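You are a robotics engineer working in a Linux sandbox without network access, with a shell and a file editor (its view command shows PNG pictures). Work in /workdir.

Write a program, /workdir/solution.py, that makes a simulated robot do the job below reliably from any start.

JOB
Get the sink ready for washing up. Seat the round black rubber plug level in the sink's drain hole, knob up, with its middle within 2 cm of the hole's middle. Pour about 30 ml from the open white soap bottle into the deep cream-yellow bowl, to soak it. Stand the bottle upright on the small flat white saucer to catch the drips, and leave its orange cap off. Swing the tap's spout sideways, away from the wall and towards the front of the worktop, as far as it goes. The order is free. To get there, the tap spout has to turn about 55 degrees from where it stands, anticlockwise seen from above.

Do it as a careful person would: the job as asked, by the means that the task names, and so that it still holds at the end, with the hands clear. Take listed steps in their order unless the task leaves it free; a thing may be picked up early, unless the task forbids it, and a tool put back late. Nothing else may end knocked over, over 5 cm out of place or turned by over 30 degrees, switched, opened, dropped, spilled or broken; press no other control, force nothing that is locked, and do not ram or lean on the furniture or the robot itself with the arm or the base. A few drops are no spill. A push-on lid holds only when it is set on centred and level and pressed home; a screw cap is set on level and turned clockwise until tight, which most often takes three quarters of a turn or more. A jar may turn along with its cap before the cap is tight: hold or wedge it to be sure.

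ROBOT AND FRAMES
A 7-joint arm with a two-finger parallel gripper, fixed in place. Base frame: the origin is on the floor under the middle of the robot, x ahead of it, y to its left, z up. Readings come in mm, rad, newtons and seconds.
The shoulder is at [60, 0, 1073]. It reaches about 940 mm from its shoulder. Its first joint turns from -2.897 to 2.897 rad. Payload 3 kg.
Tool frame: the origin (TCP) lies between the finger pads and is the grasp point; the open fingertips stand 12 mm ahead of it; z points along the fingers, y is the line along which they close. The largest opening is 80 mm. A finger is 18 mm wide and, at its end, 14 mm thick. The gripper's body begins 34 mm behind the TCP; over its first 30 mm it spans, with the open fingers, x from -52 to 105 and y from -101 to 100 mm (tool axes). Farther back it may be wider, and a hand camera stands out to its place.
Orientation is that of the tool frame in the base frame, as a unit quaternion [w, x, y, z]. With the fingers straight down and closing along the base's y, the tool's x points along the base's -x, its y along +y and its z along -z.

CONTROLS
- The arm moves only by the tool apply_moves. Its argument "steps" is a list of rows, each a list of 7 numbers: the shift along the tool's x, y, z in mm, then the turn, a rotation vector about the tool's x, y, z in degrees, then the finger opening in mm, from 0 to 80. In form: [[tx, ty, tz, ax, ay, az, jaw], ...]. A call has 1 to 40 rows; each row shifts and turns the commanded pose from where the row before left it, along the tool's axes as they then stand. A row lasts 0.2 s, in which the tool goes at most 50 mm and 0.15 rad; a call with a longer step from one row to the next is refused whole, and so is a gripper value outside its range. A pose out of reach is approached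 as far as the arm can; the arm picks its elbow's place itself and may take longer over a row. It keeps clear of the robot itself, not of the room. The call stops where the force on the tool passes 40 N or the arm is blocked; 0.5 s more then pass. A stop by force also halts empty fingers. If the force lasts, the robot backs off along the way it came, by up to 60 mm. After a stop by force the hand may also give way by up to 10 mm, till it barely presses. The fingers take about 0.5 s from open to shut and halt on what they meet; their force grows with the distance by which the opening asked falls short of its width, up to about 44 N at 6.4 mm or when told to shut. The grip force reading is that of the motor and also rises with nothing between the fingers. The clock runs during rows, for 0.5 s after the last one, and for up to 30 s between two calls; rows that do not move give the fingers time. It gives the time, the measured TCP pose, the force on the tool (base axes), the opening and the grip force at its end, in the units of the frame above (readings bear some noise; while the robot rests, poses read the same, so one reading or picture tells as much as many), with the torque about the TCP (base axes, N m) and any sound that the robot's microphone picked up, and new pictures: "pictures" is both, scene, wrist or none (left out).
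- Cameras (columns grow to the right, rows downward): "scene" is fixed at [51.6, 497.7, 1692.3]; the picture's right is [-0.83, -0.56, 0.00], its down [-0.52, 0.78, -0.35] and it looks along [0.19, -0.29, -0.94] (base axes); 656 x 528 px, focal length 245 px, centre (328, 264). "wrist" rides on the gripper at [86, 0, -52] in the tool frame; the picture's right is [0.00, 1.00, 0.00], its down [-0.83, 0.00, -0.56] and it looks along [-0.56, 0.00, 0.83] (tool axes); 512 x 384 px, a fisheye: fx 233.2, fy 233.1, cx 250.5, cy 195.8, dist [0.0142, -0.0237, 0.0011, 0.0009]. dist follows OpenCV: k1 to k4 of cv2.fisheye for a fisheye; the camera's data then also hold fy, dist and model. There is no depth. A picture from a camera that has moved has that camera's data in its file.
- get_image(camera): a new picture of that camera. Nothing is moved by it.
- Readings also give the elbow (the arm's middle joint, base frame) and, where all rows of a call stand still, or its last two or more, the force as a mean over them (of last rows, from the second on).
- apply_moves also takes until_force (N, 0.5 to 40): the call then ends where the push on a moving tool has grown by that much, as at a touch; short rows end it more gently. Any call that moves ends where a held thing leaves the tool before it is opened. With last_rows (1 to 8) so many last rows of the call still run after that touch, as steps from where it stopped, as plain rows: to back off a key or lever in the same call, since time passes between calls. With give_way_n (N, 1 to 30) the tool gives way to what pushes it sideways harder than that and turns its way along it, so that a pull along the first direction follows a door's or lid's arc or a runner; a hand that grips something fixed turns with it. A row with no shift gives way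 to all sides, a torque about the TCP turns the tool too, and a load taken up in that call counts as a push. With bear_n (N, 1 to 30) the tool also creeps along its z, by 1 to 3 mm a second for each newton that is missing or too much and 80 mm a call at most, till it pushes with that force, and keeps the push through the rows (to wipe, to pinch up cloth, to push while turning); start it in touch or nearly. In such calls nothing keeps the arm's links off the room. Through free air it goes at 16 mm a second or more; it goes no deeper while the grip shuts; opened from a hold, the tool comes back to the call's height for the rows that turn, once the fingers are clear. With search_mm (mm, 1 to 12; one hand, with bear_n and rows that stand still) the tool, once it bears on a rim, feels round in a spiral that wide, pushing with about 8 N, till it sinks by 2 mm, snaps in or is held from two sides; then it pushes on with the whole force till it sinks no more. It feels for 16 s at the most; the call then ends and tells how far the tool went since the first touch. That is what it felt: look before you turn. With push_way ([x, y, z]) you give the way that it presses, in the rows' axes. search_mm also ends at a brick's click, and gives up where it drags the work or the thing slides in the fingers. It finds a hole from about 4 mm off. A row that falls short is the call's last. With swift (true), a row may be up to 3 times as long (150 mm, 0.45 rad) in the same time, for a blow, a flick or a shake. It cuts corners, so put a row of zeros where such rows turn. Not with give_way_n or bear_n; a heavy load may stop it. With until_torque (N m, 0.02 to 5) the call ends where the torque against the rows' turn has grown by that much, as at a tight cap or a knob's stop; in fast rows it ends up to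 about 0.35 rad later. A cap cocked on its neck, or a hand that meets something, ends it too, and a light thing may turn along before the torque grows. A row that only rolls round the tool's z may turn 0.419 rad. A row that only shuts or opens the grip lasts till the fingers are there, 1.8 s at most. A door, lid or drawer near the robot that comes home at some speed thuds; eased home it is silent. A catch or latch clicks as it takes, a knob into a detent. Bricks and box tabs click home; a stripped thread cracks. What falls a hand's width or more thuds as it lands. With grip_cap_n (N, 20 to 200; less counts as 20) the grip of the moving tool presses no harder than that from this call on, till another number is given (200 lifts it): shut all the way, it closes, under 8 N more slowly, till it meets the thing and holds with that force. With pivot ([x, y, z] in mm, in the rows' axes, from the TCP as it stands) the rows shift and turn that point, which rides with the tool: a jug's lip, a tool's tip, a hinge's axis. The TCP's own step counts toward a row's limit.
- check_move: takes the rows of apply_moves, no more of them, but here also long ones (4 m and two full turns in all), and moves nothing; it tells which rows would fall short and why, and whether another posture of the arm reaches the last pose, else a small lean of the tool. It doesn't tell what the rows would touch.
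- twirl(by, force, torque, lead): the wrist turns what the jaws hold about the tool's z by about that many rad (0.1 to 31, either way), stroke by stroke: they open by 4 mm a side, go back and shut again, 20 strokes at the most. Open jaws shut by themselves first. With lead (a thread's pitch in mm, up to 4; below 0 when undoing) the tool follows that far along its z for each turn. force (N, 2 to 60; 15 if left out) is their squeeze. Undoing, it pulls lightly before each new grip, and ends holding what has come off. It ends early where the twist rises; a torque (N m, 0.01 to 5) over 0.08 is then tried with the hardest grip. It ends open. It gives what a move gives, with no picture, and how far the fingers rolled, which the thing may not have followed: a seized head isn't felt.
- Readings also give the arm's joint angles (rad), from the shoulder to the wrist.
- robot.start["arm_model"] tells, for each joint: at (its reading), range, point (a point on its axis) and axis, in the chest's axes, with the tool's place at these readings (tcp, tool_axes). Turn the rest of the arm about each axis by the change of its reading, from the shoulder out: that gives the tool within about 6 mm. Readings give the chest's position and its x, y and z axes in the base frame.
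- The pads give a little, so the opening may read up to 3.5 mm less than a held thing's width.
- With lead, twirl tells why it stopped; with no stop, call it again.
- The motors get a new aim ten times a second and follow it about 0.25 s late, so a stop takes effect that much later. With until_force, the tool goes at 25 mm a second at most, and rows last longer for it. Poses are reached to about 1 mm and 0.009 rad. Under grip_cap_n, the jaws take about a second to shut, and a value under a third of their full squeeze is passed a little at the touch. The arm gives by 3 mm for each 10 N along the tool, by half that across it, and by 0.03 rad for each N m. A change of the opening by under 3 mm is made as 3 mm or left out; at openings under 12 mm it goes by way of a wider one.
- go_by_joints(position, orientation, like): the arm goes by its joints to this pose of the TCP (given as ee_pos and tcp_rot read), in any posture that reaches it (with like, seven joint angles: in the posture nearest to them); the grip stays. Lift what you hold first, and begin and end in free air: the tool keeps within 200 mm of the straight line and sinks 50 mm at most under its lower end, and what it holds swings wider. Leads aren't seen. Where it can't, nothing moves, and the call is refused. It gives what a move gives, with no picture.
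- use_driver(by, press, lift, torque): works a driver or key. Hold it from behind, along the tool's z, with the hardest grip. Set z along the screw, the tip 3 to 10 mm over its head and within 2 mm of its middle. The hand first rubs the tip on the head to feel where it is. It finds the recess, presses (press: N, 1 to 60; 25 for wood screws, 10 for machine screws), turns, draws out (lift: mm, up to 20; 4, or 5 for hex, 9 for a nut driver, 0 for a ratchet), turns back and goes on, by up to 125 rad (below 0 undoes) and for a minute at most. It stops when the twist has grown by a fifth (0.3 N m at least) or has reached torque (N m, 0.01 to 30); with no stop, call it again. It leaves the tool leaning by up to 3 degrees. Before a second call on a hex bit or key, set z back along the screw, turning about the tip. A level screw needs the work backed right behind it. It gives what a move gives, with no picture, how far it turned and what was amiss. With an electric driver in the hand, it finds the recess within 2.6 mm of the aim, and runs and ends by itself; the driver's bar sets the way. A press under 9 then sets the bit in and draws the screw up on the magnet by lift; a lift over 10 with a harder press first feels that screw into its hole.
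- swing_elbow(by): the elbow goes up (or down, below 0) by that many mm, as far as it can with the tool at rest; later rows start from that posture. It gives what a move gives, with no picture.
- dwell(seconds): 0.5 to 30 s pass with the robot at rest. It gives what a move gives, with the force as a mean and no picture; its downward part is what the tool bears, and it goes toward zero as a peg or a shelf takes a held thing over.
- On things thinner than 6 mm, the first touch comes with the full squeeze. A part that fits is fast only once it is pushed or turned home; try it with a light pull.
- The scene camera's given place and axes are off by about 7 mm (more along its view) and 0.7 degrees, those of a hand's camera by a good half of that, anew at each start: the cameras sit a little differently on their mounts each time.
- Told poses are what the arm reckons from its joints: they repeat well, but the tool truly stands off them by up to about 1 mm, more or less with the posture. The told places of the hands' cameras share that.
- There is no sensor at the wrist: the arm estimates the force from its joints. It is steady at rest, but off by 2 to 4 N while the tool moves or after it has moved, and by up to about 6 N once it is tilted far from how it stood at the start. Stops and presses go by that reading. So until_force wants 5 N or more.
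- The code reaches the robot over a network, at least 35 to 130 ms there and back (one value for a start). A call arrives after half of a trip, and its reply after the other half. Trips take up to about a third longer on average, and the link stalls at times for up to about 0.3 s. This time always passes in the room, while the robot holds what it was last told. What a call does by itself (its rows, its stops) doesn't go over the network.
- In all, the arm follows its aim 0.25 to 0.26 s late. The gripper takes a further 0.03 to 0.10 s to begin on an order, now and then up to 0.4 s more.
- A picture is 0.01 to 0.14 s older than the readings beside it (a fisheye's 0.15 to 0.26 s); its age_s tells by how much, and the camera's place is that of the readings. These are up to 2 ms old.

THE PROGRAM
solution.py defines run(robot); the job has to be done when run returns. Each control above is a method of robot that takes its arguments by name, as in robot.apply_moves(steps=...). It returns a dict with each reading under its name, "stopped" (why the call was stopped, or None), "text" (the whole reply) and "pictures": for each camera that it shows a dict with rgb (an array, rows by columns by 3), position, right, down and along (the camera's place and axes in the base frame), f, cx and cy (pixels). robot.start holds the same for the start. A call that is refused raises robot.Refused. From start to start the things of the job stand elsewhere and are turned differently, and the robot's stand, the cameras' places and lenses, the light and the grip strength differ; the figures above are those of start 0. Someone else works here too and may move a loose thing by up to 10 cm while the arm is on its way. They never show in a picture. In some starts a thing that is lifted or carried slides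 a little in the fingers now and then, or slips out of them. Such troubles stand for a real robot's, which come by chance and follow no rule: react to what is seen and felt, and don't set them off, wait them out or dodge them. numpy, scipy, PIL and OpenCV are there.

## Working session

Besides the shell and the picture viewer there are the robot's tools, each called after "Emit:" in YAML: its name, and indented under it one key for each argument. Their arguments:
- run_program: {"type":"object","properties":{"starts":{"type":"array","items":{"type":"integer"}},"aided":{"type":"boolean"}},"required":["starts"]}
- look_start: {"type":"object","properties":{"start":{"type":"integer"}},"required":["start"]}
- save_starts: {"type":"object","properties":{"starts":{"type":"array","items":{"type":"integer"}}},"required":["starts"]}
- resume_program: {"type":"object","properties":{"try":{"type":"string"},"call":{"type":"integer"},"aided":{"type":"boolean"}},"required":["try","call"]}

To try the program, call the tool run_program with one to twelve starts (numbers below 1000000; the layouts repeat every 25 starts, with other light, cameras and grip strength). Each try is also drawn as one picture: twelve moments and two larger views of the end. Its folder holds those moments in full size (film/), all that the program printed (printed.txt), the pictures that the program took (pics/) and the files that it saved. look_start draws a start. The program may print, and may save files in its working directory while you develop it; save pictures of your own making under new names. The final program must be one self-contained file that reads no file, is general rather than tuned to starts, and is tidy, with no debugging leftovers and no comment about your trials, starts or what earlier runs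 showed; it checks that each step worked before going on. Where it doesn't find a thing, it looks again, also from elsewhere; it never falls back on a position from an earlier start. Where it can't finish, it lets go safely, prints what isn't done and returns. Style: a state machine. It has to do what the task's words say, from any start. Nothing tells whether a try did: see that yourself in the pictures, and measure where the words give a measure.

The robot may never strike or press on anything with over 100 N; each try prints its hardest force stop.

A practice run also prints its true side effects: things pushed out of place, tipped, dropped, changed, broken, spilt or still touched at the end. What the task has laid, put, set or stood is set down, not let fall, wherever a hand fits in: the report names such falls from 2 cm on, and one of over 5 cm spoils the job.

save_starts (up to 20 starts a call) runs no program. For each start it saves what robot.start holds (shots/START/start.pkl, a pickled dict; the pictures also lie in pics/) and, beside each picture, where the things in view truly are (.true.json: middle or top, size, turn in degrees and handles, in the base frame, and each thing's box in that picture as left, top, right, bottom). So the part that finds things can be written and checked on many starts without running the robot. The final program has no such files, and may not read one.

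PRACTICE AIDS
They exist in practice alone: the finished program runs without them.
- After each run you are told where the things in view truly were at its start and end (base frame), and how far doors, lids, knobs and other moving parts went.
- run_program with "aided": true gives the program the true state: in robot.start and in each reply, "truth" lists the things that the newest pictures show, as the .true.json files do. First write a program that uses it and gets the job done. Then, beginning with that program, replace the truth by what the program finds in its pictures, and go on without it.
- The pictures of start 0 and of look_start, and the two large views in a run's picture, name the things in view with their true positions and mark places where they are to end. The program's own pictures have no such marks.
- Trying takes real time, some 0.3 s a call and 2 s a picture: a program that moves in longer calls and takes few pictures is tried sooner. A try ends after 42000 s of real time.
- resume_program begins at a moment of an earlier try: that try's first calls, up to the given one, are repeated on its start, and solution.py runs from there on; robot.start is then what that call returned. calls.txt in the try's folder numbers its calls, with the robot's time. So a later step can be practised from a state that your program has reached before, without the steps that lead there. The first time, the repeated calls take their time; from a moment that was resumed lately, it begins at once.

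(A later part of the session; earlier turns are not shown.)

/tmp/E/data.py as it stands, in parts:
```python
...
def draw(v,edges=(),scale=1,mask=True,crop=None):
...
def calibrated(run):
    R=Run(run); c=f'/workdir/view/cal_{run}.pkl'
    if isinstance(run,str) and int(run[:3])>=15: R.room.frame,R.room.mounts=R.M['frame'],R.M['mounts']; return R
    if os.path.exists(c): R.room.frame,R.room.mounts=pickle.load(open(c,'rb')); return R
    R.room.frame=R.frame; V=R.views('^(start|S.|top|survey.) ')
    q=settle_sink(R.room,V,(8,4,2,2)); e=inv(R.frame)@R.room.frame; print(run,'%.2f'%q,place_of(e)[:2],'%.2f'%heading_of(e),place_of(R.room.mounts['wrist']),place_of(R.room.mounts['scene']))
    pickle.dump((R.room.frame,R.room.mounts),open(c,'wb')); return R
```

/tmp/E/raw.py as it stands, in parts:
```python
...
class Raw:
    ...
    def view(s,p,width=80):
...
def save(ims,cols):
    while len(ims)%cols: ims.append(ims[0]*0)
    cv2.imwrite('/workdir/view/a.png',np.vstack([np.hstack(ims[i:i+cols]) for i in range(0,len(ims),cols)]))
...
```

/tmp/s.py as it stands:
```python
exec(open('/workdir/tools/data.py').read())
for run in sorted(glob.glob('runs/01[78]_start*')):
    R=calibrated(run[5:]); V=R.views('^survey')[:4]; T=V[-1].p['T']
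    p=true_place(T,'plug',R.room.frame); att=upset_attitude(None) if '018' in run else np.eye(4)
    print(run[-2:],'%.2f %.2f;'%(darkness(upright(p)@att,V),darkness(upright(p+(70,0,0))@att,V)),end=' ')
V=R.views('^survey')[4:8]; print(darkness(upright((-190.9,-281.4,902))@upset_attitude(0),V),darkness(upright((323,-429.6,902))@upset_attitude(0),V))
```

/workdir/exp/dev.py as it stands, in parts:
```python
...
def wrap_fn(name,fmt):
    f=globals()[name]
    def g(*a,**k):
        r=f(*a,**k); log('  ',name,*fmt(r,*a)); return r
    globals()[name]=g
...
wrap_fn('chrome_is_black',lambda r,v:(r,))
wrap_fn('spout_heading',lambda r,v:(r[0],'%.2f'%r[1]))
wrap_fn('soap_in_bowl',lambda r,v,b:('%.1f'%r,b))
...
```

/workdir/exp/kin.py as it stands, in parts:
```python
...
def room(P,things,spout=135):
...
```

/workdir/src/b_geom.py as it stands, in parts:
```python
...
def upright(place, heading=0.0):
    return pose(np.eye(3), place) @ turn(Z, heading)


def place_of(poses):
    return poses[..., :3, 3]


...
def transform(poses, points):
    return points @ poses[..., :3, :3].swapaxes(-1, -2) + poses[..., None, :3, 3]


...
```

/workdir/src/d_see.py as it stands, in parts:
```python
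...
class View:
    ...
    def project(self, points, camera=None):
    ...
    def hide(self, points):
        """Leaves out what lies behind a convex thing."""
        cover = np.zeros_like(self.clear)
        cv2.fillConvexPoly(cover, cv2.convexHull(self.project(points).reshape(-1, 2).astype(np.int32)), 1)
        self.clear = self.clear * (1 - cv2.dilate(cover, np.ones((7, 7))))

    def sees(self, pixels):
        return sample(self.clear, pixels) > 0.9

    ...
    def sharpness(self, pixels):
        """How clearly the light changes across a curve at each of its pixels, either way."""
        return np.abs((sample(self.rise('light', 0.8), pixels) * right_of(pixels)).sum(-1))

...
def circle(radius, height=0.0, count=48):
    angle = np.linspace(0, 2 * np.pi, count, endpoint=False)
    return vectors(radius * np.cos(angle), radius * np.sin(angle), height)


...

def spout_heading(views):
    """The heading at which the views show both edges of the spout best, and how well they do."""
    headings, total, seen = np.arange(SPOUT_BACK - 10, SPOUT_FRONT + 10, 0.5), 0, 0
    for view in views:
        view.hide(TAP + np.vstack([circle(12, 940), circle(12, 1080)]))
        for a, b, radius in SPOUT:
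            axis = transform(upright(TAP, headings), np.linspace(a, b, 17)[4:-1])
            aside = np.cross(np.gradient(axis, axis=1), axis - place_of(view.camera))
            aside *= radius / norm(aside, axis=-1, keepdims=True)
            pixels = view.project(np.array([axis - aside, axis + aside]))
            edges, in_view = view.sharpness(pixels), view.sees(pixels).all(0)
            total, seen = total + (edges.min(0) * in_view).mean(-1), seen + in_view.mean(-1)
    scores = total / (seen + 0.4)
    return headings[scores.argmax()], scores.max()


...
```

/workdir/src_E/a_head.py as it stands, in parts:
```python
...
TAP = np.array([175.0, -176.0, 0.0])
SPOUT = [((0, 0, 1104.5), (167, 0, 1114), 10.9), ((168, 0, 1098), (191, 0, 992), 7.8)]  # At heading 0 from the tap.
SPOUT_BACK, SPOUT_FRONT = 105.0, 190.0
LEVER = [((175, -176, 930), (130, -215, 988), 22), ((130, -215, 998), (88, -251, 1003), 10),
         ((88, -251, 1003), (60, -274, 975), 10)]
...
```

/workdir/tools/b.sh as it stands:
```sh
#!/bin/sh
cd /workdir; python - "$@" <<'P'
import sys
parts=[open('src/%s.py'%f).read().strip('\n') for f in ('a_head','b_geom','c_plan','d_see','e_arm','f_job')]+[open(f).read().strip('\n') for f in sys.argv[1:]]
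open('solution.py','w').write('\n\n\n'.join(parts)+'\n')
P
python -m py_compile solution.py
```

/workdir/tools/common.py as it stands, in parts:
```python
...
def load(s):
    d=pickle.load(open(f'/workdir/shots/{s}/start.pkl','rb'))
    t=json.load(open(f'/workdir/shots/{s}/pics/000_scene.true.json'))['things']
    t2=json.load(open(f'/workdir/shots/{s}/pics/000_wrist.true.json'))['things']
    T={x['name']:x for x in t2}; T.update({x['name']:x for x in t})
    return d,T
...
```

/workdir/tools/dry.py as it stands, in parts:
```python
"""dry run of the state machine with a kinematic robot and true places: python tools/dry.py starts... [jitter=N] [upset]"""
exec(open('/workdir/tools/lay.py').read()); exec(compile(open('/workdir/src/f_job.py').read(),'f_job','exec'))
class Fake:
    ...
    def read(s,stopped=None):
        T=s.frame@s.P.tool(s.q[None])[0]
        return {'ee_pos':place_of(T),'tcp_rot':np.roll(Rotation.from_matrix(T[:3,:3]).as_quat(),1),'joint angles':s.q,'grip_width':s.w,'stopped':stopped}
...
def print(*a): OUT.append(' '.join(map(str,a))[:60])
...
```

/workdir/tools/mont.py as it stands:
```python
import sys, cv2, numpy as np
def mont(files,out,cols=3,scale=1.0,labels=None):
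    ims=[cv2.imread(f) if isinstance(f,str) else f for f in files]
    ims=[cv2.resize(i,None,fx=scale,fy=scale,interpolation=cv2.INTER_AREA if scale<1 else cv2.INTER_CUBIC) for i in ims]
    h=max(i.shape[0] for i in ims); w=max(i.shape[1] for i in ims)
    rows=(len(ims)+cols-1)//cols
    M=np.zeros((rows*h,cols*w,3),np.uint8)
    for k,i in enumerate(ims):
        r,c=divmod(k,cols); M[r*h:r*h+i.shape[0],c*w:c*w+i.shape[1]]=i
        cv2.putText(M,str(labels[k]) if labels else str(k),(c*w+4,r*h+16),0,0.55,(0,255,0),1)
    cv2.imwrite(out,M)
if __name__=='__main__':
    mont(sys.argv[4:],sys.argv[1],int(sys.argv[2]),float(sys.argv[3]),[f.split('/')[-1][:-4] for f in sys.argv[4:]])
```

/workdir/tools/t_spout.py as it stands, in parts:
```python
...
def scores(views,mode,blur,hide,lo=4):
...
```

```bash
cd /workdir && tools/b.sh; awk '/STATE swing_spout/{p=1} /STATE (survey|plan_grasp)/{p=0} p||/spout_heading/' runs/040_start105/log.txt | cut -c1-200
```

```text
   spout_heading 134.5 0.51
   spout_heading 134.5 0.52
STATE swing_spout spout
64 swing_spout apply2 t 135.8 p [ -89.8 -399.8 1230.2] z [  0  60 -80] F [-2.7 -1.8 -0.9] w 70.0 0.1   
65 swing_spout go_by0 t 137.3 p [  -1.8 -293.6 1129.4] z [ 10  33 -94] F [-0.2 -0.1  0.4] w 70.0 0.1 q [ 60  -1   3 115  20  56  78]  
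66 swing_spout go_by0 t 138.6 p [  41.3  -97.3 1179.6] z [ 36  35 -87] F [-1.3 -1.3  0.7] w 70.0 0.1 q [69 13 12 96  3 42 79]  
67 swing_spout apply5 t 142.4 p [  69.4  -68.9 1109.9] z [ 36  35 -87] F [-0.8  0.8  2. ] w 70.0 0.1   
68 swing_spout apply2 t 144.1 p [  69.6  -68.7 1109.3] z [ 36  35 -87] F [-0.  -0.7  0.8] w 22.8 30.7   
70 swing_spout apply2 t 146.3 p [  69.8  -68.5 1109.7] z [ 36  35 -86] F [-1.6 -0.3  0.3] w 29.7 0.2   
71 swing_spout apply40 t 154.9 p [  25.4 -180.5 1108.4] z [ -2  50 -86] F [-2.5  2.5  1.7] w 30.0 0.6   
72 swing_spout apply17 t 157.4 p [  27.  -200.3 1108.7] z [-11  49 -87] F [-3.   1.9  1.1] w 30.4 1.2   STOP stopped in row 10: the force on the tool changed by as much as was asked; the commanded pos
73 swing_spout apply2 t 158.6 p [  27.9 -201.2 1107.7] z [-11  49 -87] F [-1.5 -2.5 -0.1] w 70.3 0.1   
74 swing_spout apply4 t 160.0 p [  36.1 -240.9 1177. ] z [-11  49 -87] F [-1.2 -0.6  0.7] w 70.3 0.0   
CPU swing_spout 0.4
STATE choose spout
CPU choose 0.0
   spout_heading 173.0 0.47
STATE swing_spout spout
181 swing_spout apply2 t 314.9 p [ -89.8 -400.1 1229.8] z [  0  60 -80] F [-2.3 -0.8  0.7] w 70.0 0.0   
182 swing_spout go_by0 t 316.8 p [ -62.7 -458.1 1232. ] z [ 38  -2 -92] F [-0.4 -0.4  1.1] w 70.0 0.1 q [ 46 -26   6 129  -1  55  68]  
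183 swing_spout go_by0 t 318.7 p [ -15.1 -318.8 1210.9] z [ 42 -10 -90] F [-0.3  1.1  2.1] w 70.0 0.0 q [ 50 -12  18 118 -14  54  63]  
184 swing_spout go_by0 t 319.8 p [ -14.1 -153.2 1179.2] z [ 50  -7 -87] F [-0.1 -0.6  2.1] w 70.0 0.1 q [ 56   3  28 106 -29  53  60]  
185 swing_spout apply7 t 323.1 p [  11.2 -155.7 1137.5] z [ 50  -6 -87] F [-2.7  0.1  4.6] w 70.0 0.1   STOP stopped in row 4: the force on the tool changed by as much as was asked; the commanded pose
CPU swing_spout 0.5
PRINT swing_spout: stopped in row 4: the force on the tool changed by as much as was asked; the commanded pose now lies on the row's line, as far along as the tool got
STATE recover spout
187 recover apply2 t 325.8 p [  10.6 -154.6 1137.1] z [ 50  -6 -86] F [-1.4  2.4  4. ] w 79.5 0.1   
188 recover apply6 t 331.8 p [ -43.  -149.  1231.5] z [ 50  -6 -87] F [2.3 0.6 1.5] w 79.9 0.1   
CPU recover 0.1
   spout_heading 173.0 0.48
STATE swing_spout spout
202 swing_spout apply2 t 354.0 p [ -30.  -399.9 1230. ] z [ 39 -46 -80] F [0.4 0.7 0.7] w 70.0 0.1   
203 swing_spout go_by0 t 355.8 p [ -13.8 -152.7 1179.6] z [ 50  -6 -87] F [-1.2 -0.1  2. ] w 70.0 0.0 q [  57    3   27  106  -29   53 -120]  
204 swing_spout apply7 t 359.0 p [  11.2 -155.8 1136.8] z [ 49  -7 -87] F [-3.8 -1.   5.1] w 70.3 0.9   STOP stopped in row 4: the force on the tool changed by as much as was asked; the commanded pose
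CPU swing_spout 0.3
PRINT swing_spout: stopped in row 4: the force on the tool changed by as much as was asked; the commanded pose now lies on the row's line, as far along as the tool got
STATE recover spout
206 recover apply2 t 362.0 p [  11.  -155.8 1136.9] z [ 49  -8 -87] F [-1.2 -1.5  1.6] w 79.9 0.1   
207 recover apply6 t 367.2 p [ -42.7 -149.3 1231. ] z [ 50  -6 -87] F [ 0.4 -1.1  0.5] w 79.9 0.0   
CPU recover 0.1
   spout_heading 173.5 0.48
STATE swing_spout spout
235 swing_spout apply2 t 417.0 p [ -90.5 -400.5 1229.6] z [  0  60 -80] F [-2.3 -2.2 -1.5] w 70.0 0.0   
236 swing_spout go_by0 t 418.7 p [-128.5 -308.5 1154.1] z [ -7   8 -99] F [ 0.8 -0.9 -0.3] w 70.0 0.0 q [ 48 -17  19 123  11  75  85]  
237 swing_spout go_by0 t 420.1 p [-173.7 -204.9 1126.1] z [ 26 -28 -92] F [ 0.8 -1.   2.3] w 70.0 0.1 q [ 61 -14  29 126 -17  68  88]  
238 swing_spout go_by0 t 421.6 p [ -13.8 -154.7 1179.4] z [ 50  -6 -87] F [-1.1 -0.6  0.1] w 70.0 0.1 q [ 58   3  26 107 -28  52  59]  
239 swing_spout apply7 t 424.8 p [  11.  -156.3 1137.5] z [ 50  -7 -87] F [-2.9 -0.6  5. ] w 70.0 0.1   STOP stopped in row 5: the force on the tool changed by as much as was asked; the commanded pose
CPU swing_spout 0.5
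PRINT swing_spout: stopped in row 5: the force on the tool changed by as much as was asked; the commanded pose now lies on the row's line, as far along as the tool got
STATE recover spout
241 recover apply2 t 427.9 p [  10.8 -156.3 1137.8] z [ 50  -7 -87] F [0.1 0.8 2.6] w 79.9 0.1   
242 recover apply6 t 433.2 p [ -43.7 -151.4 1231.5] z [ 50  -6 -86] F [ 0.3 -0.8  0.4] w 79.9 0.0   
CPU recover 0.1
   spout_heading 189.5 0.46
STATE swing_spout spout
269 swing_spout apply2 t 477.9 p [ -90.1 -400.7 1229.6] z [  0  60 -80] F [-0.2 -1.8  0.4] w 70.0 0.1   
270 swing_spout go_by0 t 479.6 p [-118.4 -341.6 1207.3] z [ 11  15 -98] F [-0.2 -0.5  0.3] w 70.0 0.0 q [ 51 -24  12 125  12  70  54]  
271 swing_spout go_by0 t 481.0 p [ -12.2 -207.3 1179.5] z [ 49   8 -87] F [-1.8 -0.8  0.5] w 70.0 0.1 q [ 54  -5  22 118 -14  40  30]  
272 swing_spout apply7 t 484.8 p [  26.8 -200.8 1110.3] z [ 49   8 -87] F [ 0.9 -1.3  2.3] w 70.0 0.0   
273 swing_spout apply2 t 486.1 p [  26.6 -200.8 1110.1] z [ 49   8 -87] F [ 0.8 -1.3  2.2] w 22.8 31.1   
275 swing_spout apply2 t 488.3 p [  26.6 -200.8 1110.1] z [ 49   8 -87] F [ 0.8 -1.4  2.2] w 30.0 0.0   
276 swing_spout apply19 t 490.2 p [  27.6 -204.2 1110. ] z [ 49  11 -87] F [1.3 2.8 0.9] w 30.4 1.2   STOP stopped in row 7: the force on the tool changed by as much as was asked; the commanded pose n
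277 swing_spout apply2 t 491.4 p [  27.2 -205.1 1110.2] z [ 49  12 -87] F [ 0.1 -2.1  1. ] w 70.3 0.1   
278 swing_spout apply6 t 493.2 p [ -11.  -214.8 1178.8] z [ 48  12 -87] F [ 0.5 -1.3  0.1] w 70.3 0.0   
CPU swing_spout 0.5
STATE choose spout
CPU choose 0.0
   spout_heading 189.5 0.49
```

```bash
cd /workdir && awk '/DROP/{d=1} /STATE grasp/{p=1} /STATE (inspect_drain|choose|survey)/{p=0} d&&(p||/PLAN/||/plug_at/)' runs/040_start130/log.txt | cut -c1-150 | head -90
```

```text
DROP
61 grasp apply2 t 93.6 p [-110.2  -29.4  942.3] z [ 33   9 -94] F [-0.8  0.1  0.4] w 43.7 0.1   
PRINT seat_plug: dropped
STATE recover plug
63 recover apply2 t 96.6 p [-110.2  -29.4  942.3] z [ 33   9 -94] F [-0.8  0.1  0.4] w 79.8 0.0   
64 recover apply10 t 106.5 p [-147.   -39.8 1165.9] z [ 33   9 -94] F [ 0.7 -1.   0.3] w 79.8 0.1   
CPU recover 0.1
   plug_at_drain [  7.   15.3 772.9] tilt 21 0.46 dark 0.11 true [-121.3   25.   728. ] 137
PLAN BY_RIM -7.5 35.9 [-0.5  0.  -0.9] roll -1.0
STATE grasp plug
107 grasp apply2 t 215.4 p [-113.2   32.9  779.9] z [-49   7 -87] F [-1.2 -1.2  6.4] w 26.9 21.6   
109 grasp apply2 t 218.0 p [-112.2   32.6  793.6] z [-49   6 -87] F [ 1.3 -0.2  3. ] w 15.7 22.7   
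111 grasp get_i0 t 219.1 p [-112.2   32.6  793.6] z [-49   6 -87] F [ 1.5 -0.1  3. ] w 15.7 22.5  pic22 
CPU grasp 0.0
PRINT grasp: the plug has slipped
STATE recover plug
113 recover apply40 t 221.9 p [-112.6   32.9  794.1] z [-49   7 -87] F [ 0.2 -1.5  3. ] w 15.7 22.3   STOP stopped in row 3: the force on the tool cha
114 recover apply2 t 223.1 p [-114.2   32.7  792.8] z [-49   6 -87] F [-0.9 -0.2  0.2] w 43.7 0.1   
115 recover apply19 t 240.2 p [-160.8   24.7 1167.9] z [-49   6 -87] F [-0.8 -0.1  0.7] w 43.7 0.1   
CPU recover 0.1
   plug_at_drain [  7.    1.  776.5] tilt 0 0.46 dark 0.20 true [-120.6  -13.9  728. ] 137
PLAN BY_RIM_BACKHAND 168.0 43.6 [ 0.5  0.  -0.9] roll 1.0
STATE grasp plug
145 grasp apply2 t 316.4 p [-111.7  -21.9  779.2] z [-49  10 -87] F [ 1.1 -0.8  4.6] w 29.7 23.1   
147 grasp apply2 t 318.5 p [-108.3  -24.8  793.8] z [-48  10 -87] F [ 4.9 -4.6  4. ] w 15.4 23.3   
149 grasp get_i0 t 319.6 p [-108.4  -24.8  793.8] z [-48  10 -87] F [ 5.  -4.5  3.8] w 15.1 23.1  pic28 
CPU grasp 0.0
PRINT grasp: the plug has slipped
STATE recover plug
151 recover apply40 t 322.5 p [-108.   -24.2  793.3] z [-49  10 -87] F [-0.4 -1.3  1.3] w 15.1 22.7   STOP stopped in row 3: the force on the tool cha
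152 recover apply2 t 323.7 p [-108.1  -24.1  793.2] z [-49  10 -87] F [-0.8 -1.2  0.8] w 44.2 0.0   
153 recover apply25 t 340.6 p [-155.   -35.7 1168.6] z [-49  10 -87] F [-0.8 -0.8  1.9] w 44.2 0.0   
CPU recover 0.1
   plug_at_drain [ 10.  -12.8 773.1] tilt 21 0.46 dark 0.58 true [-114.9   21.5  728. ] 137
PLAN BY_RIM -7.5 21.8 [-0.5  0.  -0.9] roll -1.0
STATE grasp plug
183 grasp apply2 t 413.6 p [-108.9   26.6  782.3] z [-49   7 -87] F [-1.8 -3.  11.3] w 29.4 21.2   
185 grasp apply2 t 416.3 p [-109.1   27.1  793.5] z [-49   7 -87] F [ 0.  -0.3  5.5] w 16.0 21.0   
187 grasp get_i0 t 417.4 p [-109.1   27.1  793.5] z [-49   7 -87] F [0.1 0.1 4.8] w 16.0 21.3  pic34 
CPU grasp 0.0
PRINT grasp: the plug has slipped
STATE recover plug
189 recover apply40 t 420.1 p [-109.6   26.6  793.7] z [-49   7 -87] F [-0.6 -1.1  1.3] w 15.7 21.0   STOP stopped in row 2: the force on the tool cha
190 recover apply2 t 421.3 p [-109.6   26.6  793.7] z [-49   7 -87] F [-0.8 -1.4  1. ] w 44.0 0.5   
191 recover apply19 t 438.2 p [-154.9   20.  1169.2] z [-49   7 -87] F [-0.4  0.3  1.1] w 43.7 0.0   
CPU recover 0.1
   plug_at_drain [  6.    2.  776.5] tilt 0 0.45 dark 0.42 true [-117.8  -19.5  729. ] 136
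PLAN BY_RIM 0.0 19.8 [-0.5  0.  -0.9] roll -1.0
STATE grasp plug
220 grasp apply2 t 517.1 p [-109.1  -25.8  779.2] z [-50   0 -87] F [-1.5  0.6  5.2] w 30.8 22.8   
222 grasp apply2 t 519.2 p [-108.8  -26.3  792.6] z [-50   0 -87] F [ 0.9 -1.1  3.9] w 15.4 22.6   
224 grasp get_i0 t 520.3 p [-108.8  -26.6  792.7] z [-50   0 -87] F [ 1.2 -1.1  4.9] w 15.1 23.0  pic40 
CPU grasp 0.0
PRINT grasp: the plug has slipped
STATE recover plug
226 recover apply40 t 523.0 p [-108.6  -27.2  793.1] z [-50   0 -87] F [ 0.4 -1.1  1.8] w 14.8 22.5   STOP stopped in row 3: the force on the tool cha
227 recover apply2 t 524.2 p [-109.1  -26.1  793.2] z [-50   0 -87] F [ 1.8 -1.1  1.2] w 43.7 0.1   
228 recover apply17 t 541.2 p [-153.2  -27.5 1168.5] z [-50   0 -87] F [-1.3 -0.6  1. ] w 44.0 0.0   
CPU recover 0.1
   plug_at_drain [  6.    1.  776.5] tilt 0 0.46 dark 0.49 true [-110.7   13.   729. ] 136
PLAN BY_RIM_BACKHAND -186.0 19.8 [ 0.5  0.  -0.9] roll 1.0
STATE grasp plug
258 grasp apply2 t 618.9 p [-100.    10.8  776.8] z [-50   6 -87] F [-0.3 -1.1  0.8] w 61.6 23.0   
260 grasp apply2 t 621.0 p [-100.2   10.7  790.9] z [-50   6 -87] F [-1.  -0.6 -1.1] w 61.6 23.2   
262 grasp get_i0 t 622.1 p [-100.2   10.7  790.9] z [-50   6 -87] F [-1.  -0.6 -1.1] w 61.6 23.1  pic46 
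CPU grasp 0.0
STATE move_clear plug
263 move_clear apply9 t 625.3 p [ -99.2   11.7 1058.5] z [-50   5 -86] F [-2.1 -1.1  1. ] w 61.6 23.4   
265 move_clear get_i0 t 626.3 p [ -99.2   11.9 1058.7] z [-50   6 -87] F [-2.1 -0.8  1.6] w 61.6 23.3  pic47 
266 move_clear apply29 t 632.9 p [-107.4 -227.4 1059.1] z [ 50   0 -86] F [-1.1 -0.6 -0.6] w 61.6 23.6   
268 move_clear get_i0 t 633.9 p [-107.4 -227.3 1058.9] z [ 50   0 -87] F [-1.1 -0.6 -0.3] w 61.6 23.4  pic48 
269 move_clear apply6 t 635.9 p [-107.2 -228.4  942.7] z [ 50   0 -87] F [-1.4 -1.1  0.5] w 61.0 21.5   
271 move_clear get_i0 t 637.0 p [-107.4 -228.6  942.9] z [ 50   0 -87] F [-1.6 -1.2  0.5] w 61.0 21.5  pic49 
272 move_clear apply1 t 637.9 p [-107.3 -228.3  941.5] z [ 50   0 -87] F [-1.5 -1.1  0.4] w 61.0 21.9   
273 move_clear apply15 t 640.0 p [-108.2 -227.9  933.8] z [ 50   0 -87] F [-1.9 -1.3  0.4] w 61.3 21.8   STOP stopped in row 7: the force on the tool 
TOUCH plug 905.2 true [ -98.6 -228.1  883. ]
274 move_clear apply2 t 641.4 p [-108.2 -227.9  933.8] z [ 50   0 -87] F [-1.8 -1.3  0. ] w 80.1 0.0   
275 move_clear apply3 t 642.6 p [-135.2 -227.9  981.5] z [ 50   0 -87] F [-0.8 -0.8 -0.4] w 80.1 0.1   
277 move_clear get_i0 t 643.7 p [-135.2 -228.   981.5] z [ 50   0 -87] F [-0.8 -0.8 -0.3] w 80.1 0.1  pic50 
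278 move_clear apply3 t 645.0 p [-163.4 -227.9 1028.4] z [ 50   0 -87] F [ 0.1 -1.1 -0.9] w 80.1 0.0   
280 move_clear get_i0 t 646.1 p [-163.2 -227.9 1028.2] z [ 50   0 -87] F [ 0.1 -1.  -0.8] w 80.1 0.0  pic51 
CPU move_clear 0.8
PLAN BY_RIM -18.0 15.1 [-0.2  0.  -1. ] roll -1.0
STATE grasp plug
301 grasp apply2 t 705.7 p [-107.7 -228.3  930.3] z [-17   5 -98] F [-1.9 -0.9  0.7] w 62.4 23.2   
303 grasp apply2 t 707.8 p [-107.4 -228.2  944.6] z [-17   5 -98] F [-1.4 -0.7 -1.3] w 62.4 22.6   
305 grasp get_i0 t 708.9 p [-107.6 -228.2  944.4] z [-17   5 -98] F [-1.4 -0.7 -1.2] w 62.4 22.7  pic56 
CPU grasp 0.0
STATE move_clear plug
306 move_clear apply1 t 710.6 p [-108.1 -228.3  968.8] z [-17   5 -98] F [-0.8 -1.  -0.5] w 62.4 22.7   
```

```bash
cd /workdir && export OMP_NUM_THREADS=1 OPENBLAS_NUM_THREADS=1 && cat > /tmp/sp.py <<'P'
exec(open('/workdir/tools/raw.py').read())
R=calibrated('040_start105'); G=[[]]
for p in [p for p in R.pics if p['tag'] in('survey',)]:
    G[-1].append(p)
    if p['cam']=='scene': G.append([])
def curves(h,view):
    o=[]
    for a,b,radius in SPOUT:
        axis = transform(upright(TAP, h), np.linspace(a, b, 17)[4:-1])
        aside = np.cross(np.gradient(axis, axis=0), axis - place_of(view.camera))
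        aside *= radius / norm(aside, axis=-1, keepdims=True)
        o+=[axis-aside,axis+aside]
    return o
for g in G[:-1]:
    V=[R.view(p) for p in g]; print(spout_heading(V),[tuple(np.round(spout_heading([v]),2).tolist()) for v in V])
V=[R.view(p) for p in G[2]]; ims=[]
for v in V:
    E=[('warm',c) for c in curves(173,v)]+[('red',c) for c in curves(189.5,v)]
    ims.append(draw(v,E,scale=3,mask=False,crop=480))
save(ims,2)
P
python /tmp/sp.py; sed -n 28,50p tools/data.py
```

```text
(np.float64(134.5), np.float64(0.5136592452548697)) [(134.0, 0.58), (129.0, 0.53), (129.5, 0.4), (173.5, 0.62)]
(np.float64(134.5), np.float64(0.5218351156003058)) [(134.0, 0.58), (129.0, 0.5), (131.5, 0.37), (173.5, 0.61)]
(np.float64(173.0), np.float64(0.47378639753189894)) [(189.5, 0.52), (95.0, 0.0), (186.5, 0.32), (173.5, 0.6)]
(np.float64(190.0), np.float64(0.4982255915461329)) [(189.0, 0.39), (191.0, 0.56), (190.5, 0.54), (173.5, 0.61)]
(np.float64(173.0), np.float64(0.4752488894076151)) [(188.5, 0.51), (95.0, 0.0), (189.5, 0.34), (173.5, 0.6)]
(np.float64(173.5), np.float64(0.48140154707578464)) [(188.5, 0.49), (95.0, 0.0), (189.5, 0.33), (173.5, 0.62)]
(np.float64(190.5), np.float64(0.49966218183463107)) [(188.5, 0.4), (190.0, 0.58), (190.5, 0.59), (173.5, 0.59)]
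(np.float64(189.5), np.float64(0.4605736237494544)) [(189.0, 0.53), (95.0, 0.0), (189.5, 0.33), (173.5, 0.59)]
(np.float64(190.0), np.float64(0.5005316734544291)) [(189.0, 0.36), (190.0, 0.56), (190.5, 0.58), (173.5, 0.6)]
(np.float64(189.5), np.float64(0.48528003685644683)) [(189.0, 0.55), (95.0, 0.0), (189.5, 0.35), (173.5, 0.61)]
(np.float64(190.0), np.float64(0.49382346764456436)) [(189.0, 0.37), (190.0, 0.56), (190.5, 0.61), (173.5, 0.6)]
    def views(s,rx): return [s.view(p) for p in s.pics if re.search(rx,p['tag']+' '+p['cam'])]
def draw(v,edges=(),scale=1,mask=True,crop=None):
    im=v.lens['rgb'][...,::-1].copy()
    if mask: im=(im*(0.45+0.55*v.clear[...,None])).astype('u1')
    im=cv2.resize(im,None,fx=scale,fy=scale,interpolation=cv2.INTER_CUBIC); allp=[]
    for layer,pts in edges:
        for u in v.project(pts).reshape(-1,2):
            u=(u+.5)*scale-.5
            if np.abs(u).max()<9000: cv2.circle(im,(int(round(u[0])),int(round(u[1]))),1 if scale>1 else 0,{'warm':(255,0,0),'light':(0,255,0),'red':(0,0,255)}[layer],-1); allp.append(u)
    if crop:
        c=(np.min(allp,0)+np.max(allp,0))/2; im=cv2.getRectSubPix(im,(crop,crop),(float(round(c[0])),float(round(c[1]))))
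    return im
R8=[f'008_start{s}' for s in (0,3,5,7,9,10,13,15,17,18,19,21)]
R13=['010_start8']+[f'013_start{s}' for s in (4,6,11,13,20)]
import os
def calibrated(run):
    R=Run(run); c=f'/workdir/view/cal_{run}.pkl'
    if isinstance(run,str) and int(run[:3])>=15: R.room.frame,R.room.mounts=R.M['frame'],R.M['mounts']; return R
    if os.path.exists(c): R.room.frame,R.room.mounts=pickle.load(open(c,'rb')); return R
    R.room.frame=R.frame; V=R.views('^(start|S.|top|survey.) ')
    q=settle_sink(R.room,V,(8,4,2,2)); e=inv(R.frame)@R.room.frame; print(run,'%.2f'%q,place_of(e)[:2],'%.2f'%heading_of(e),place_of(R.room.mounts['wrist']),place_of(R.room.mounts['scene']))
    pickle.dump((R.room.frame,R.room.mounts),open(c,'wb')); return R
```

View /workdir/view/a.png

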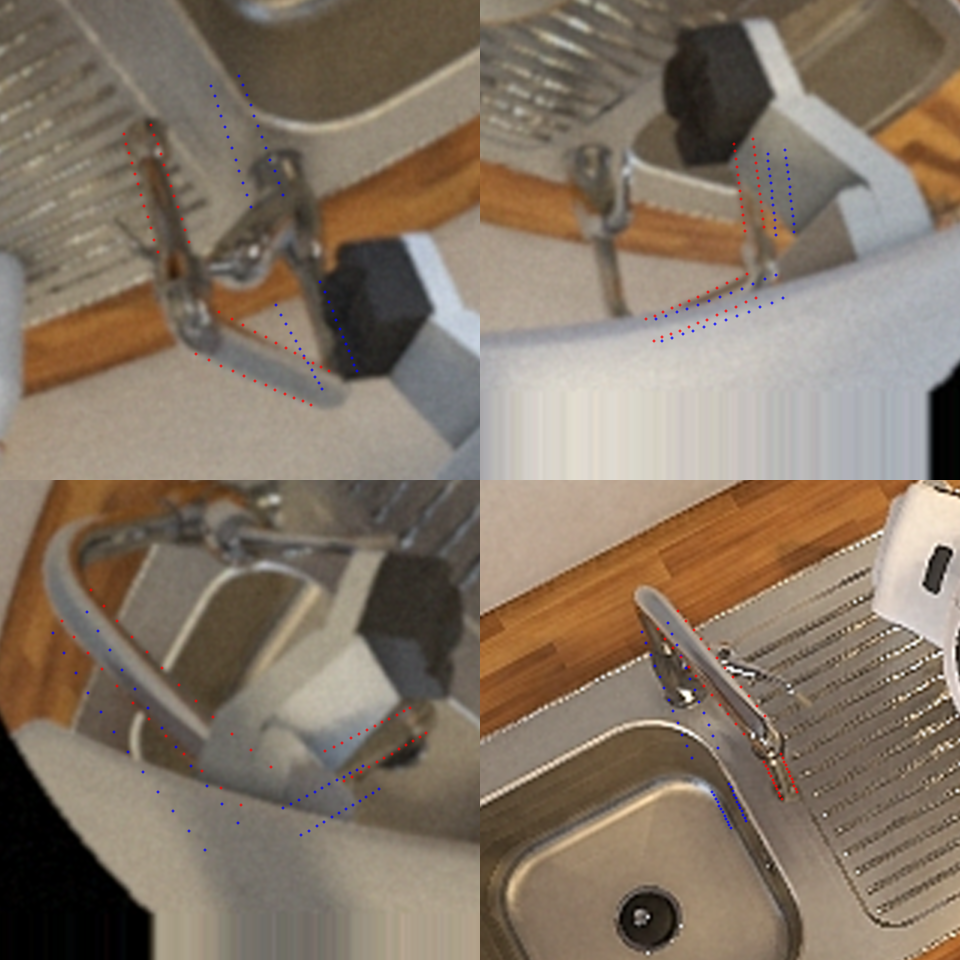

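```bash
cd /workdir && export OMP_NUM_THREADS=1 OPENBLAS_NUM_THREADS=1 && cat > tools/t_spout4.py <<'P'
exec(open('/workdir/tools/raw.py').read())
H=np.arange(SPOUT_BACK - 10, SPOUT_FRONT + 10, 0.5)
def parts(view):
    view.hide(TAP + np.vstack([circle(12, 940), circle(12, 1080)])); total=seen=0
    for a, b, radius in SPOUT:
        axis = transform(upright(TAP, H), np.linspace(a, b, 17)[4:-1])
        aside = np.cross(np.gradient(axis, axis=1), axis - place_of(view.camera))
        aside *= radius / norm(aside, axis=-1, keepdims=True)
        pixels = view.project(np.array([axis - aside, axis + aside]))
        edges, in_view = view.sharpness(pixels), view.sees(pixels).all(0)
        total, seen = total + (edges.min(0) * in_view).mean(-1), seen + in_view.mean(-1)
    return total,seen
out=[]
for d in sorted(glob.glob('/workdir/runs/03[4-8]_start*')+glob.glob('/workdir/runs/040_start*')):
    run=d.split('/')[-1]
    try: R=calibrated(run)
    except Exception as e: continue
    G=[[]]
    for p in [p for p in R.pics if p['tag'] in('survey','more')]:
        G[-1].append(p)
        if p['cam']=='scene': G.append([])
    for g in G[:-1][:8]:
        x=g[-1]['T'].get('tap spout')
        if x: out.append((run,x,[p['cam'] for p in g],[parts(R.view(p)) for p in g]))
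        for p in g: p.pop('rgb',None)
pickle.dump(out,open('/tmp/spout.pkl','wb')); print(len(out),out[0][1])
P
python tools/t_spout4.py
```

```text
202 {'name': 'tap spout', 'centre': [395.0, 678.0, 1085.0], 'handles': [[382.0, 678.0, 1113.0]], 'moves': 'turns', 'axis': [0.0, 0.0, 1.0], 'pivot': [472.0, 678.0, 1002.0], 'now': 20.0, 'shut_open': [-10.0, 75.0]}
```

```bash
cd /workdir && cat > /tmp/sp2.py <<'P'
import pickle,numpy as np,collections
H=np.arange(95,200,.5); D=pickle.load(open('/tmp/spout.pkl','rb'))
for w in (1,.5):
  by=collections.OrderedDict()
  for run,x,cams,P in D:
    t=x['now']+115; W=[w if c=='scene' else 1 for c in cams]
    S=sum(k*p[0] for k,p in zip(W,P))/(sum(k*p[1] for k,p in zip(W,P))+.4)
    tr=S[abs(H-t)<3].max(); g=np.where(abs(H-t)>9,S,0); by.setdefault(run,[]).append((tr,g.max(),H[g.argmax()],t,S[abs(H-(325-t))<3].max()))
  A=np.array(sum(by.values(),[])); print('w',w,'true pct',np.percentile(A[:,0],[0,2,10,50]).round(2),'ghost',np.percentile(A[:,1],[50,90,98,100]).round(2),'margin',np.sort(A[:,0]-A[:,1])[:14].round(2),'other end',np.percentile(A[:,4],[50,90,100]).round(2))
  for r,v in by.items():
    m=min(v,key=lambda a:a[0]-a[1])
    if m[0]-m[1]<.13: print('  ',r,np.round(m,2))
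P
python /tmp/sp2.py
```

```text
w 1 true pct [0.39 0.43 0.47 0.58] ghost [0.3  0.39 0.49 0.52] margin [-0.04 -0.02 -0.02  0.01  0.06  0.07  0.08  0.1   0.12  0.13  0.13  0.14
  0.14  0.15] other end [0.18 0.24 0.33]
   037_start102 [5.90e-01 5.00e-01 1.71e+02 1.90e+02 1.40e-01]
   038_start102 [5.80e-01 5.10e-01 1.71e+02 1.90e+02 1.30e-01]
   040_start102 [6.00e-01 5.20e-01 1.71e+02 1.90e+02 1.30e-01]
   040_start105 [4.400e-01 4.800e-01 1.735e+02 1.900e+02 1.300e-01]
w 0.5 true pct [0.39 0.43 0.47 0.57] ghost [0.29 0.37 0.41 0.44] margin [0.08 0.08 0.09 0.12 0.13 0.13 0.14 0.15 0.15 0.16 0.17 0.17 0.17 0.18] other end [0.16 0.23 0.31]
   038_start102 [5.70e-01 4.40e-01 1.71e+02 1.90e+02 1.30e-01]
   040_start105 [4.70e-01 3.90e-01 1.73e+02 1.90e+02 1.40e-01]
```

```bash
cd /workdir && export OMP_NUM_THREADS=1 OPENBLAS_NUM_THREADS=1 && python - <<'P'
def sub(f,a,b):
    s=open(f).read(); assert s.count(a)==1,(f,a,s.count(a)); open(f,'w').write(s.replace(a,b))
sub('src/a_head.py','''SPOUT_BACK, SPOUT_FRONT = 105.0, 190.0
''','''SPOUT_BACK, SPOUT_FRONT, SPOUT_SWING = 105.0, 190.0, 55.0
''')
sub('src/d_see.py','''def spout_heading(views):
    """The heading at which the views show both edges of the spout best, and how well they do."""
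''','''def spout_heading(views, expected):
    """The heading at which the views show both edges of the spout best, and how well they do.

    The basin's shiny rim can look much like the spout, so an unexpected heading has to show clearly better.
    """
''')
sub('src/d_see.py','''    return headings[scores.argmax()], scores.max()
''','''    best = (scores + 0.1 * (np.abs(headings - expected) < 3)).argmax()
    return headings[best], scores[best]
''')
sub('src/f_job.py','''spout_heading(views)''','''spout_heading(views, self.room.spout or SPOUT_FRONT - SPOUT_SWING)''')
sub('exp/dev.py',"wrap_fn('spout_heading',lambda r,v:","wrap_fn('spout_heading',lambda r,v,e:")
P
cat > /tmp/sp3.py <<'P'
import pickle,numpy as np
H=np.arange(95,200,.5); D=pickle.load(open('/tmp/spout.pkl','rb'))
for off in (0,-4,-6,-8,-12,6,8):
    E=[]
    for run,x,cams,P in D:
        t=x['now']+115; S=sum(p[0] for p in P)/(sum(p[1] for p in P)+.4); b=(S+.1*(abs(H-t+off)<3)).argmax(); E.append((H[b]-t,S[b]))
    E=np.array(E); ok=E[:,1]>.42; print(off,'found',ok.mean().round(3),'err pct',np.percentile(abs(E[ok,0]),[50,90,100]).round(1))
P
python /tmp/sp3.py; grep -n "spout_heading" tools/dry.py; tools/b.sh; awk 'length>120' solution.py; timeout 500 python tools/dry.py 5 12 | tail -8
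```

```text
0 found 0.995 err pct [0.5 1.5 2. ]
-4 found 0.946 err pct [ 0.5  1.5 17. ]
-6 found 0.995 err pct [ 0.5  1.5 17. ]
-8 found 0.995 err pct [ 0.5  1.5 17. ]
-12 found 0.995 err pct [ 0.5  1.5 17. ]
6 found 0.941 err pct [ 0.5  1.5 17. ]
8 found 0.975 err pct [ 0.5  1.5 17. ]
5 BODY 14 KNOB 7 | {'joints': (49, 'swing_spout'), 'rows': (22, 'seat_plug')} far -190 t 142 cpu 16 | All done.
12 BODY 14 KNOB 25 | {'joints': (55, 'survey'), 'rows': (9, 'seat_plug')} far -170 t 137 cpu 11 | All done.
```

```bash
cd /workdir && tools/b.sh && cp solution.py solution_F.py && rm -rf src_F && cp -r src src_F && grep -c "" solution.py && grep -n -E "pickle|open\(|truth|log\(" solution.py | grep -v "np.log"
```

```text
1582
```

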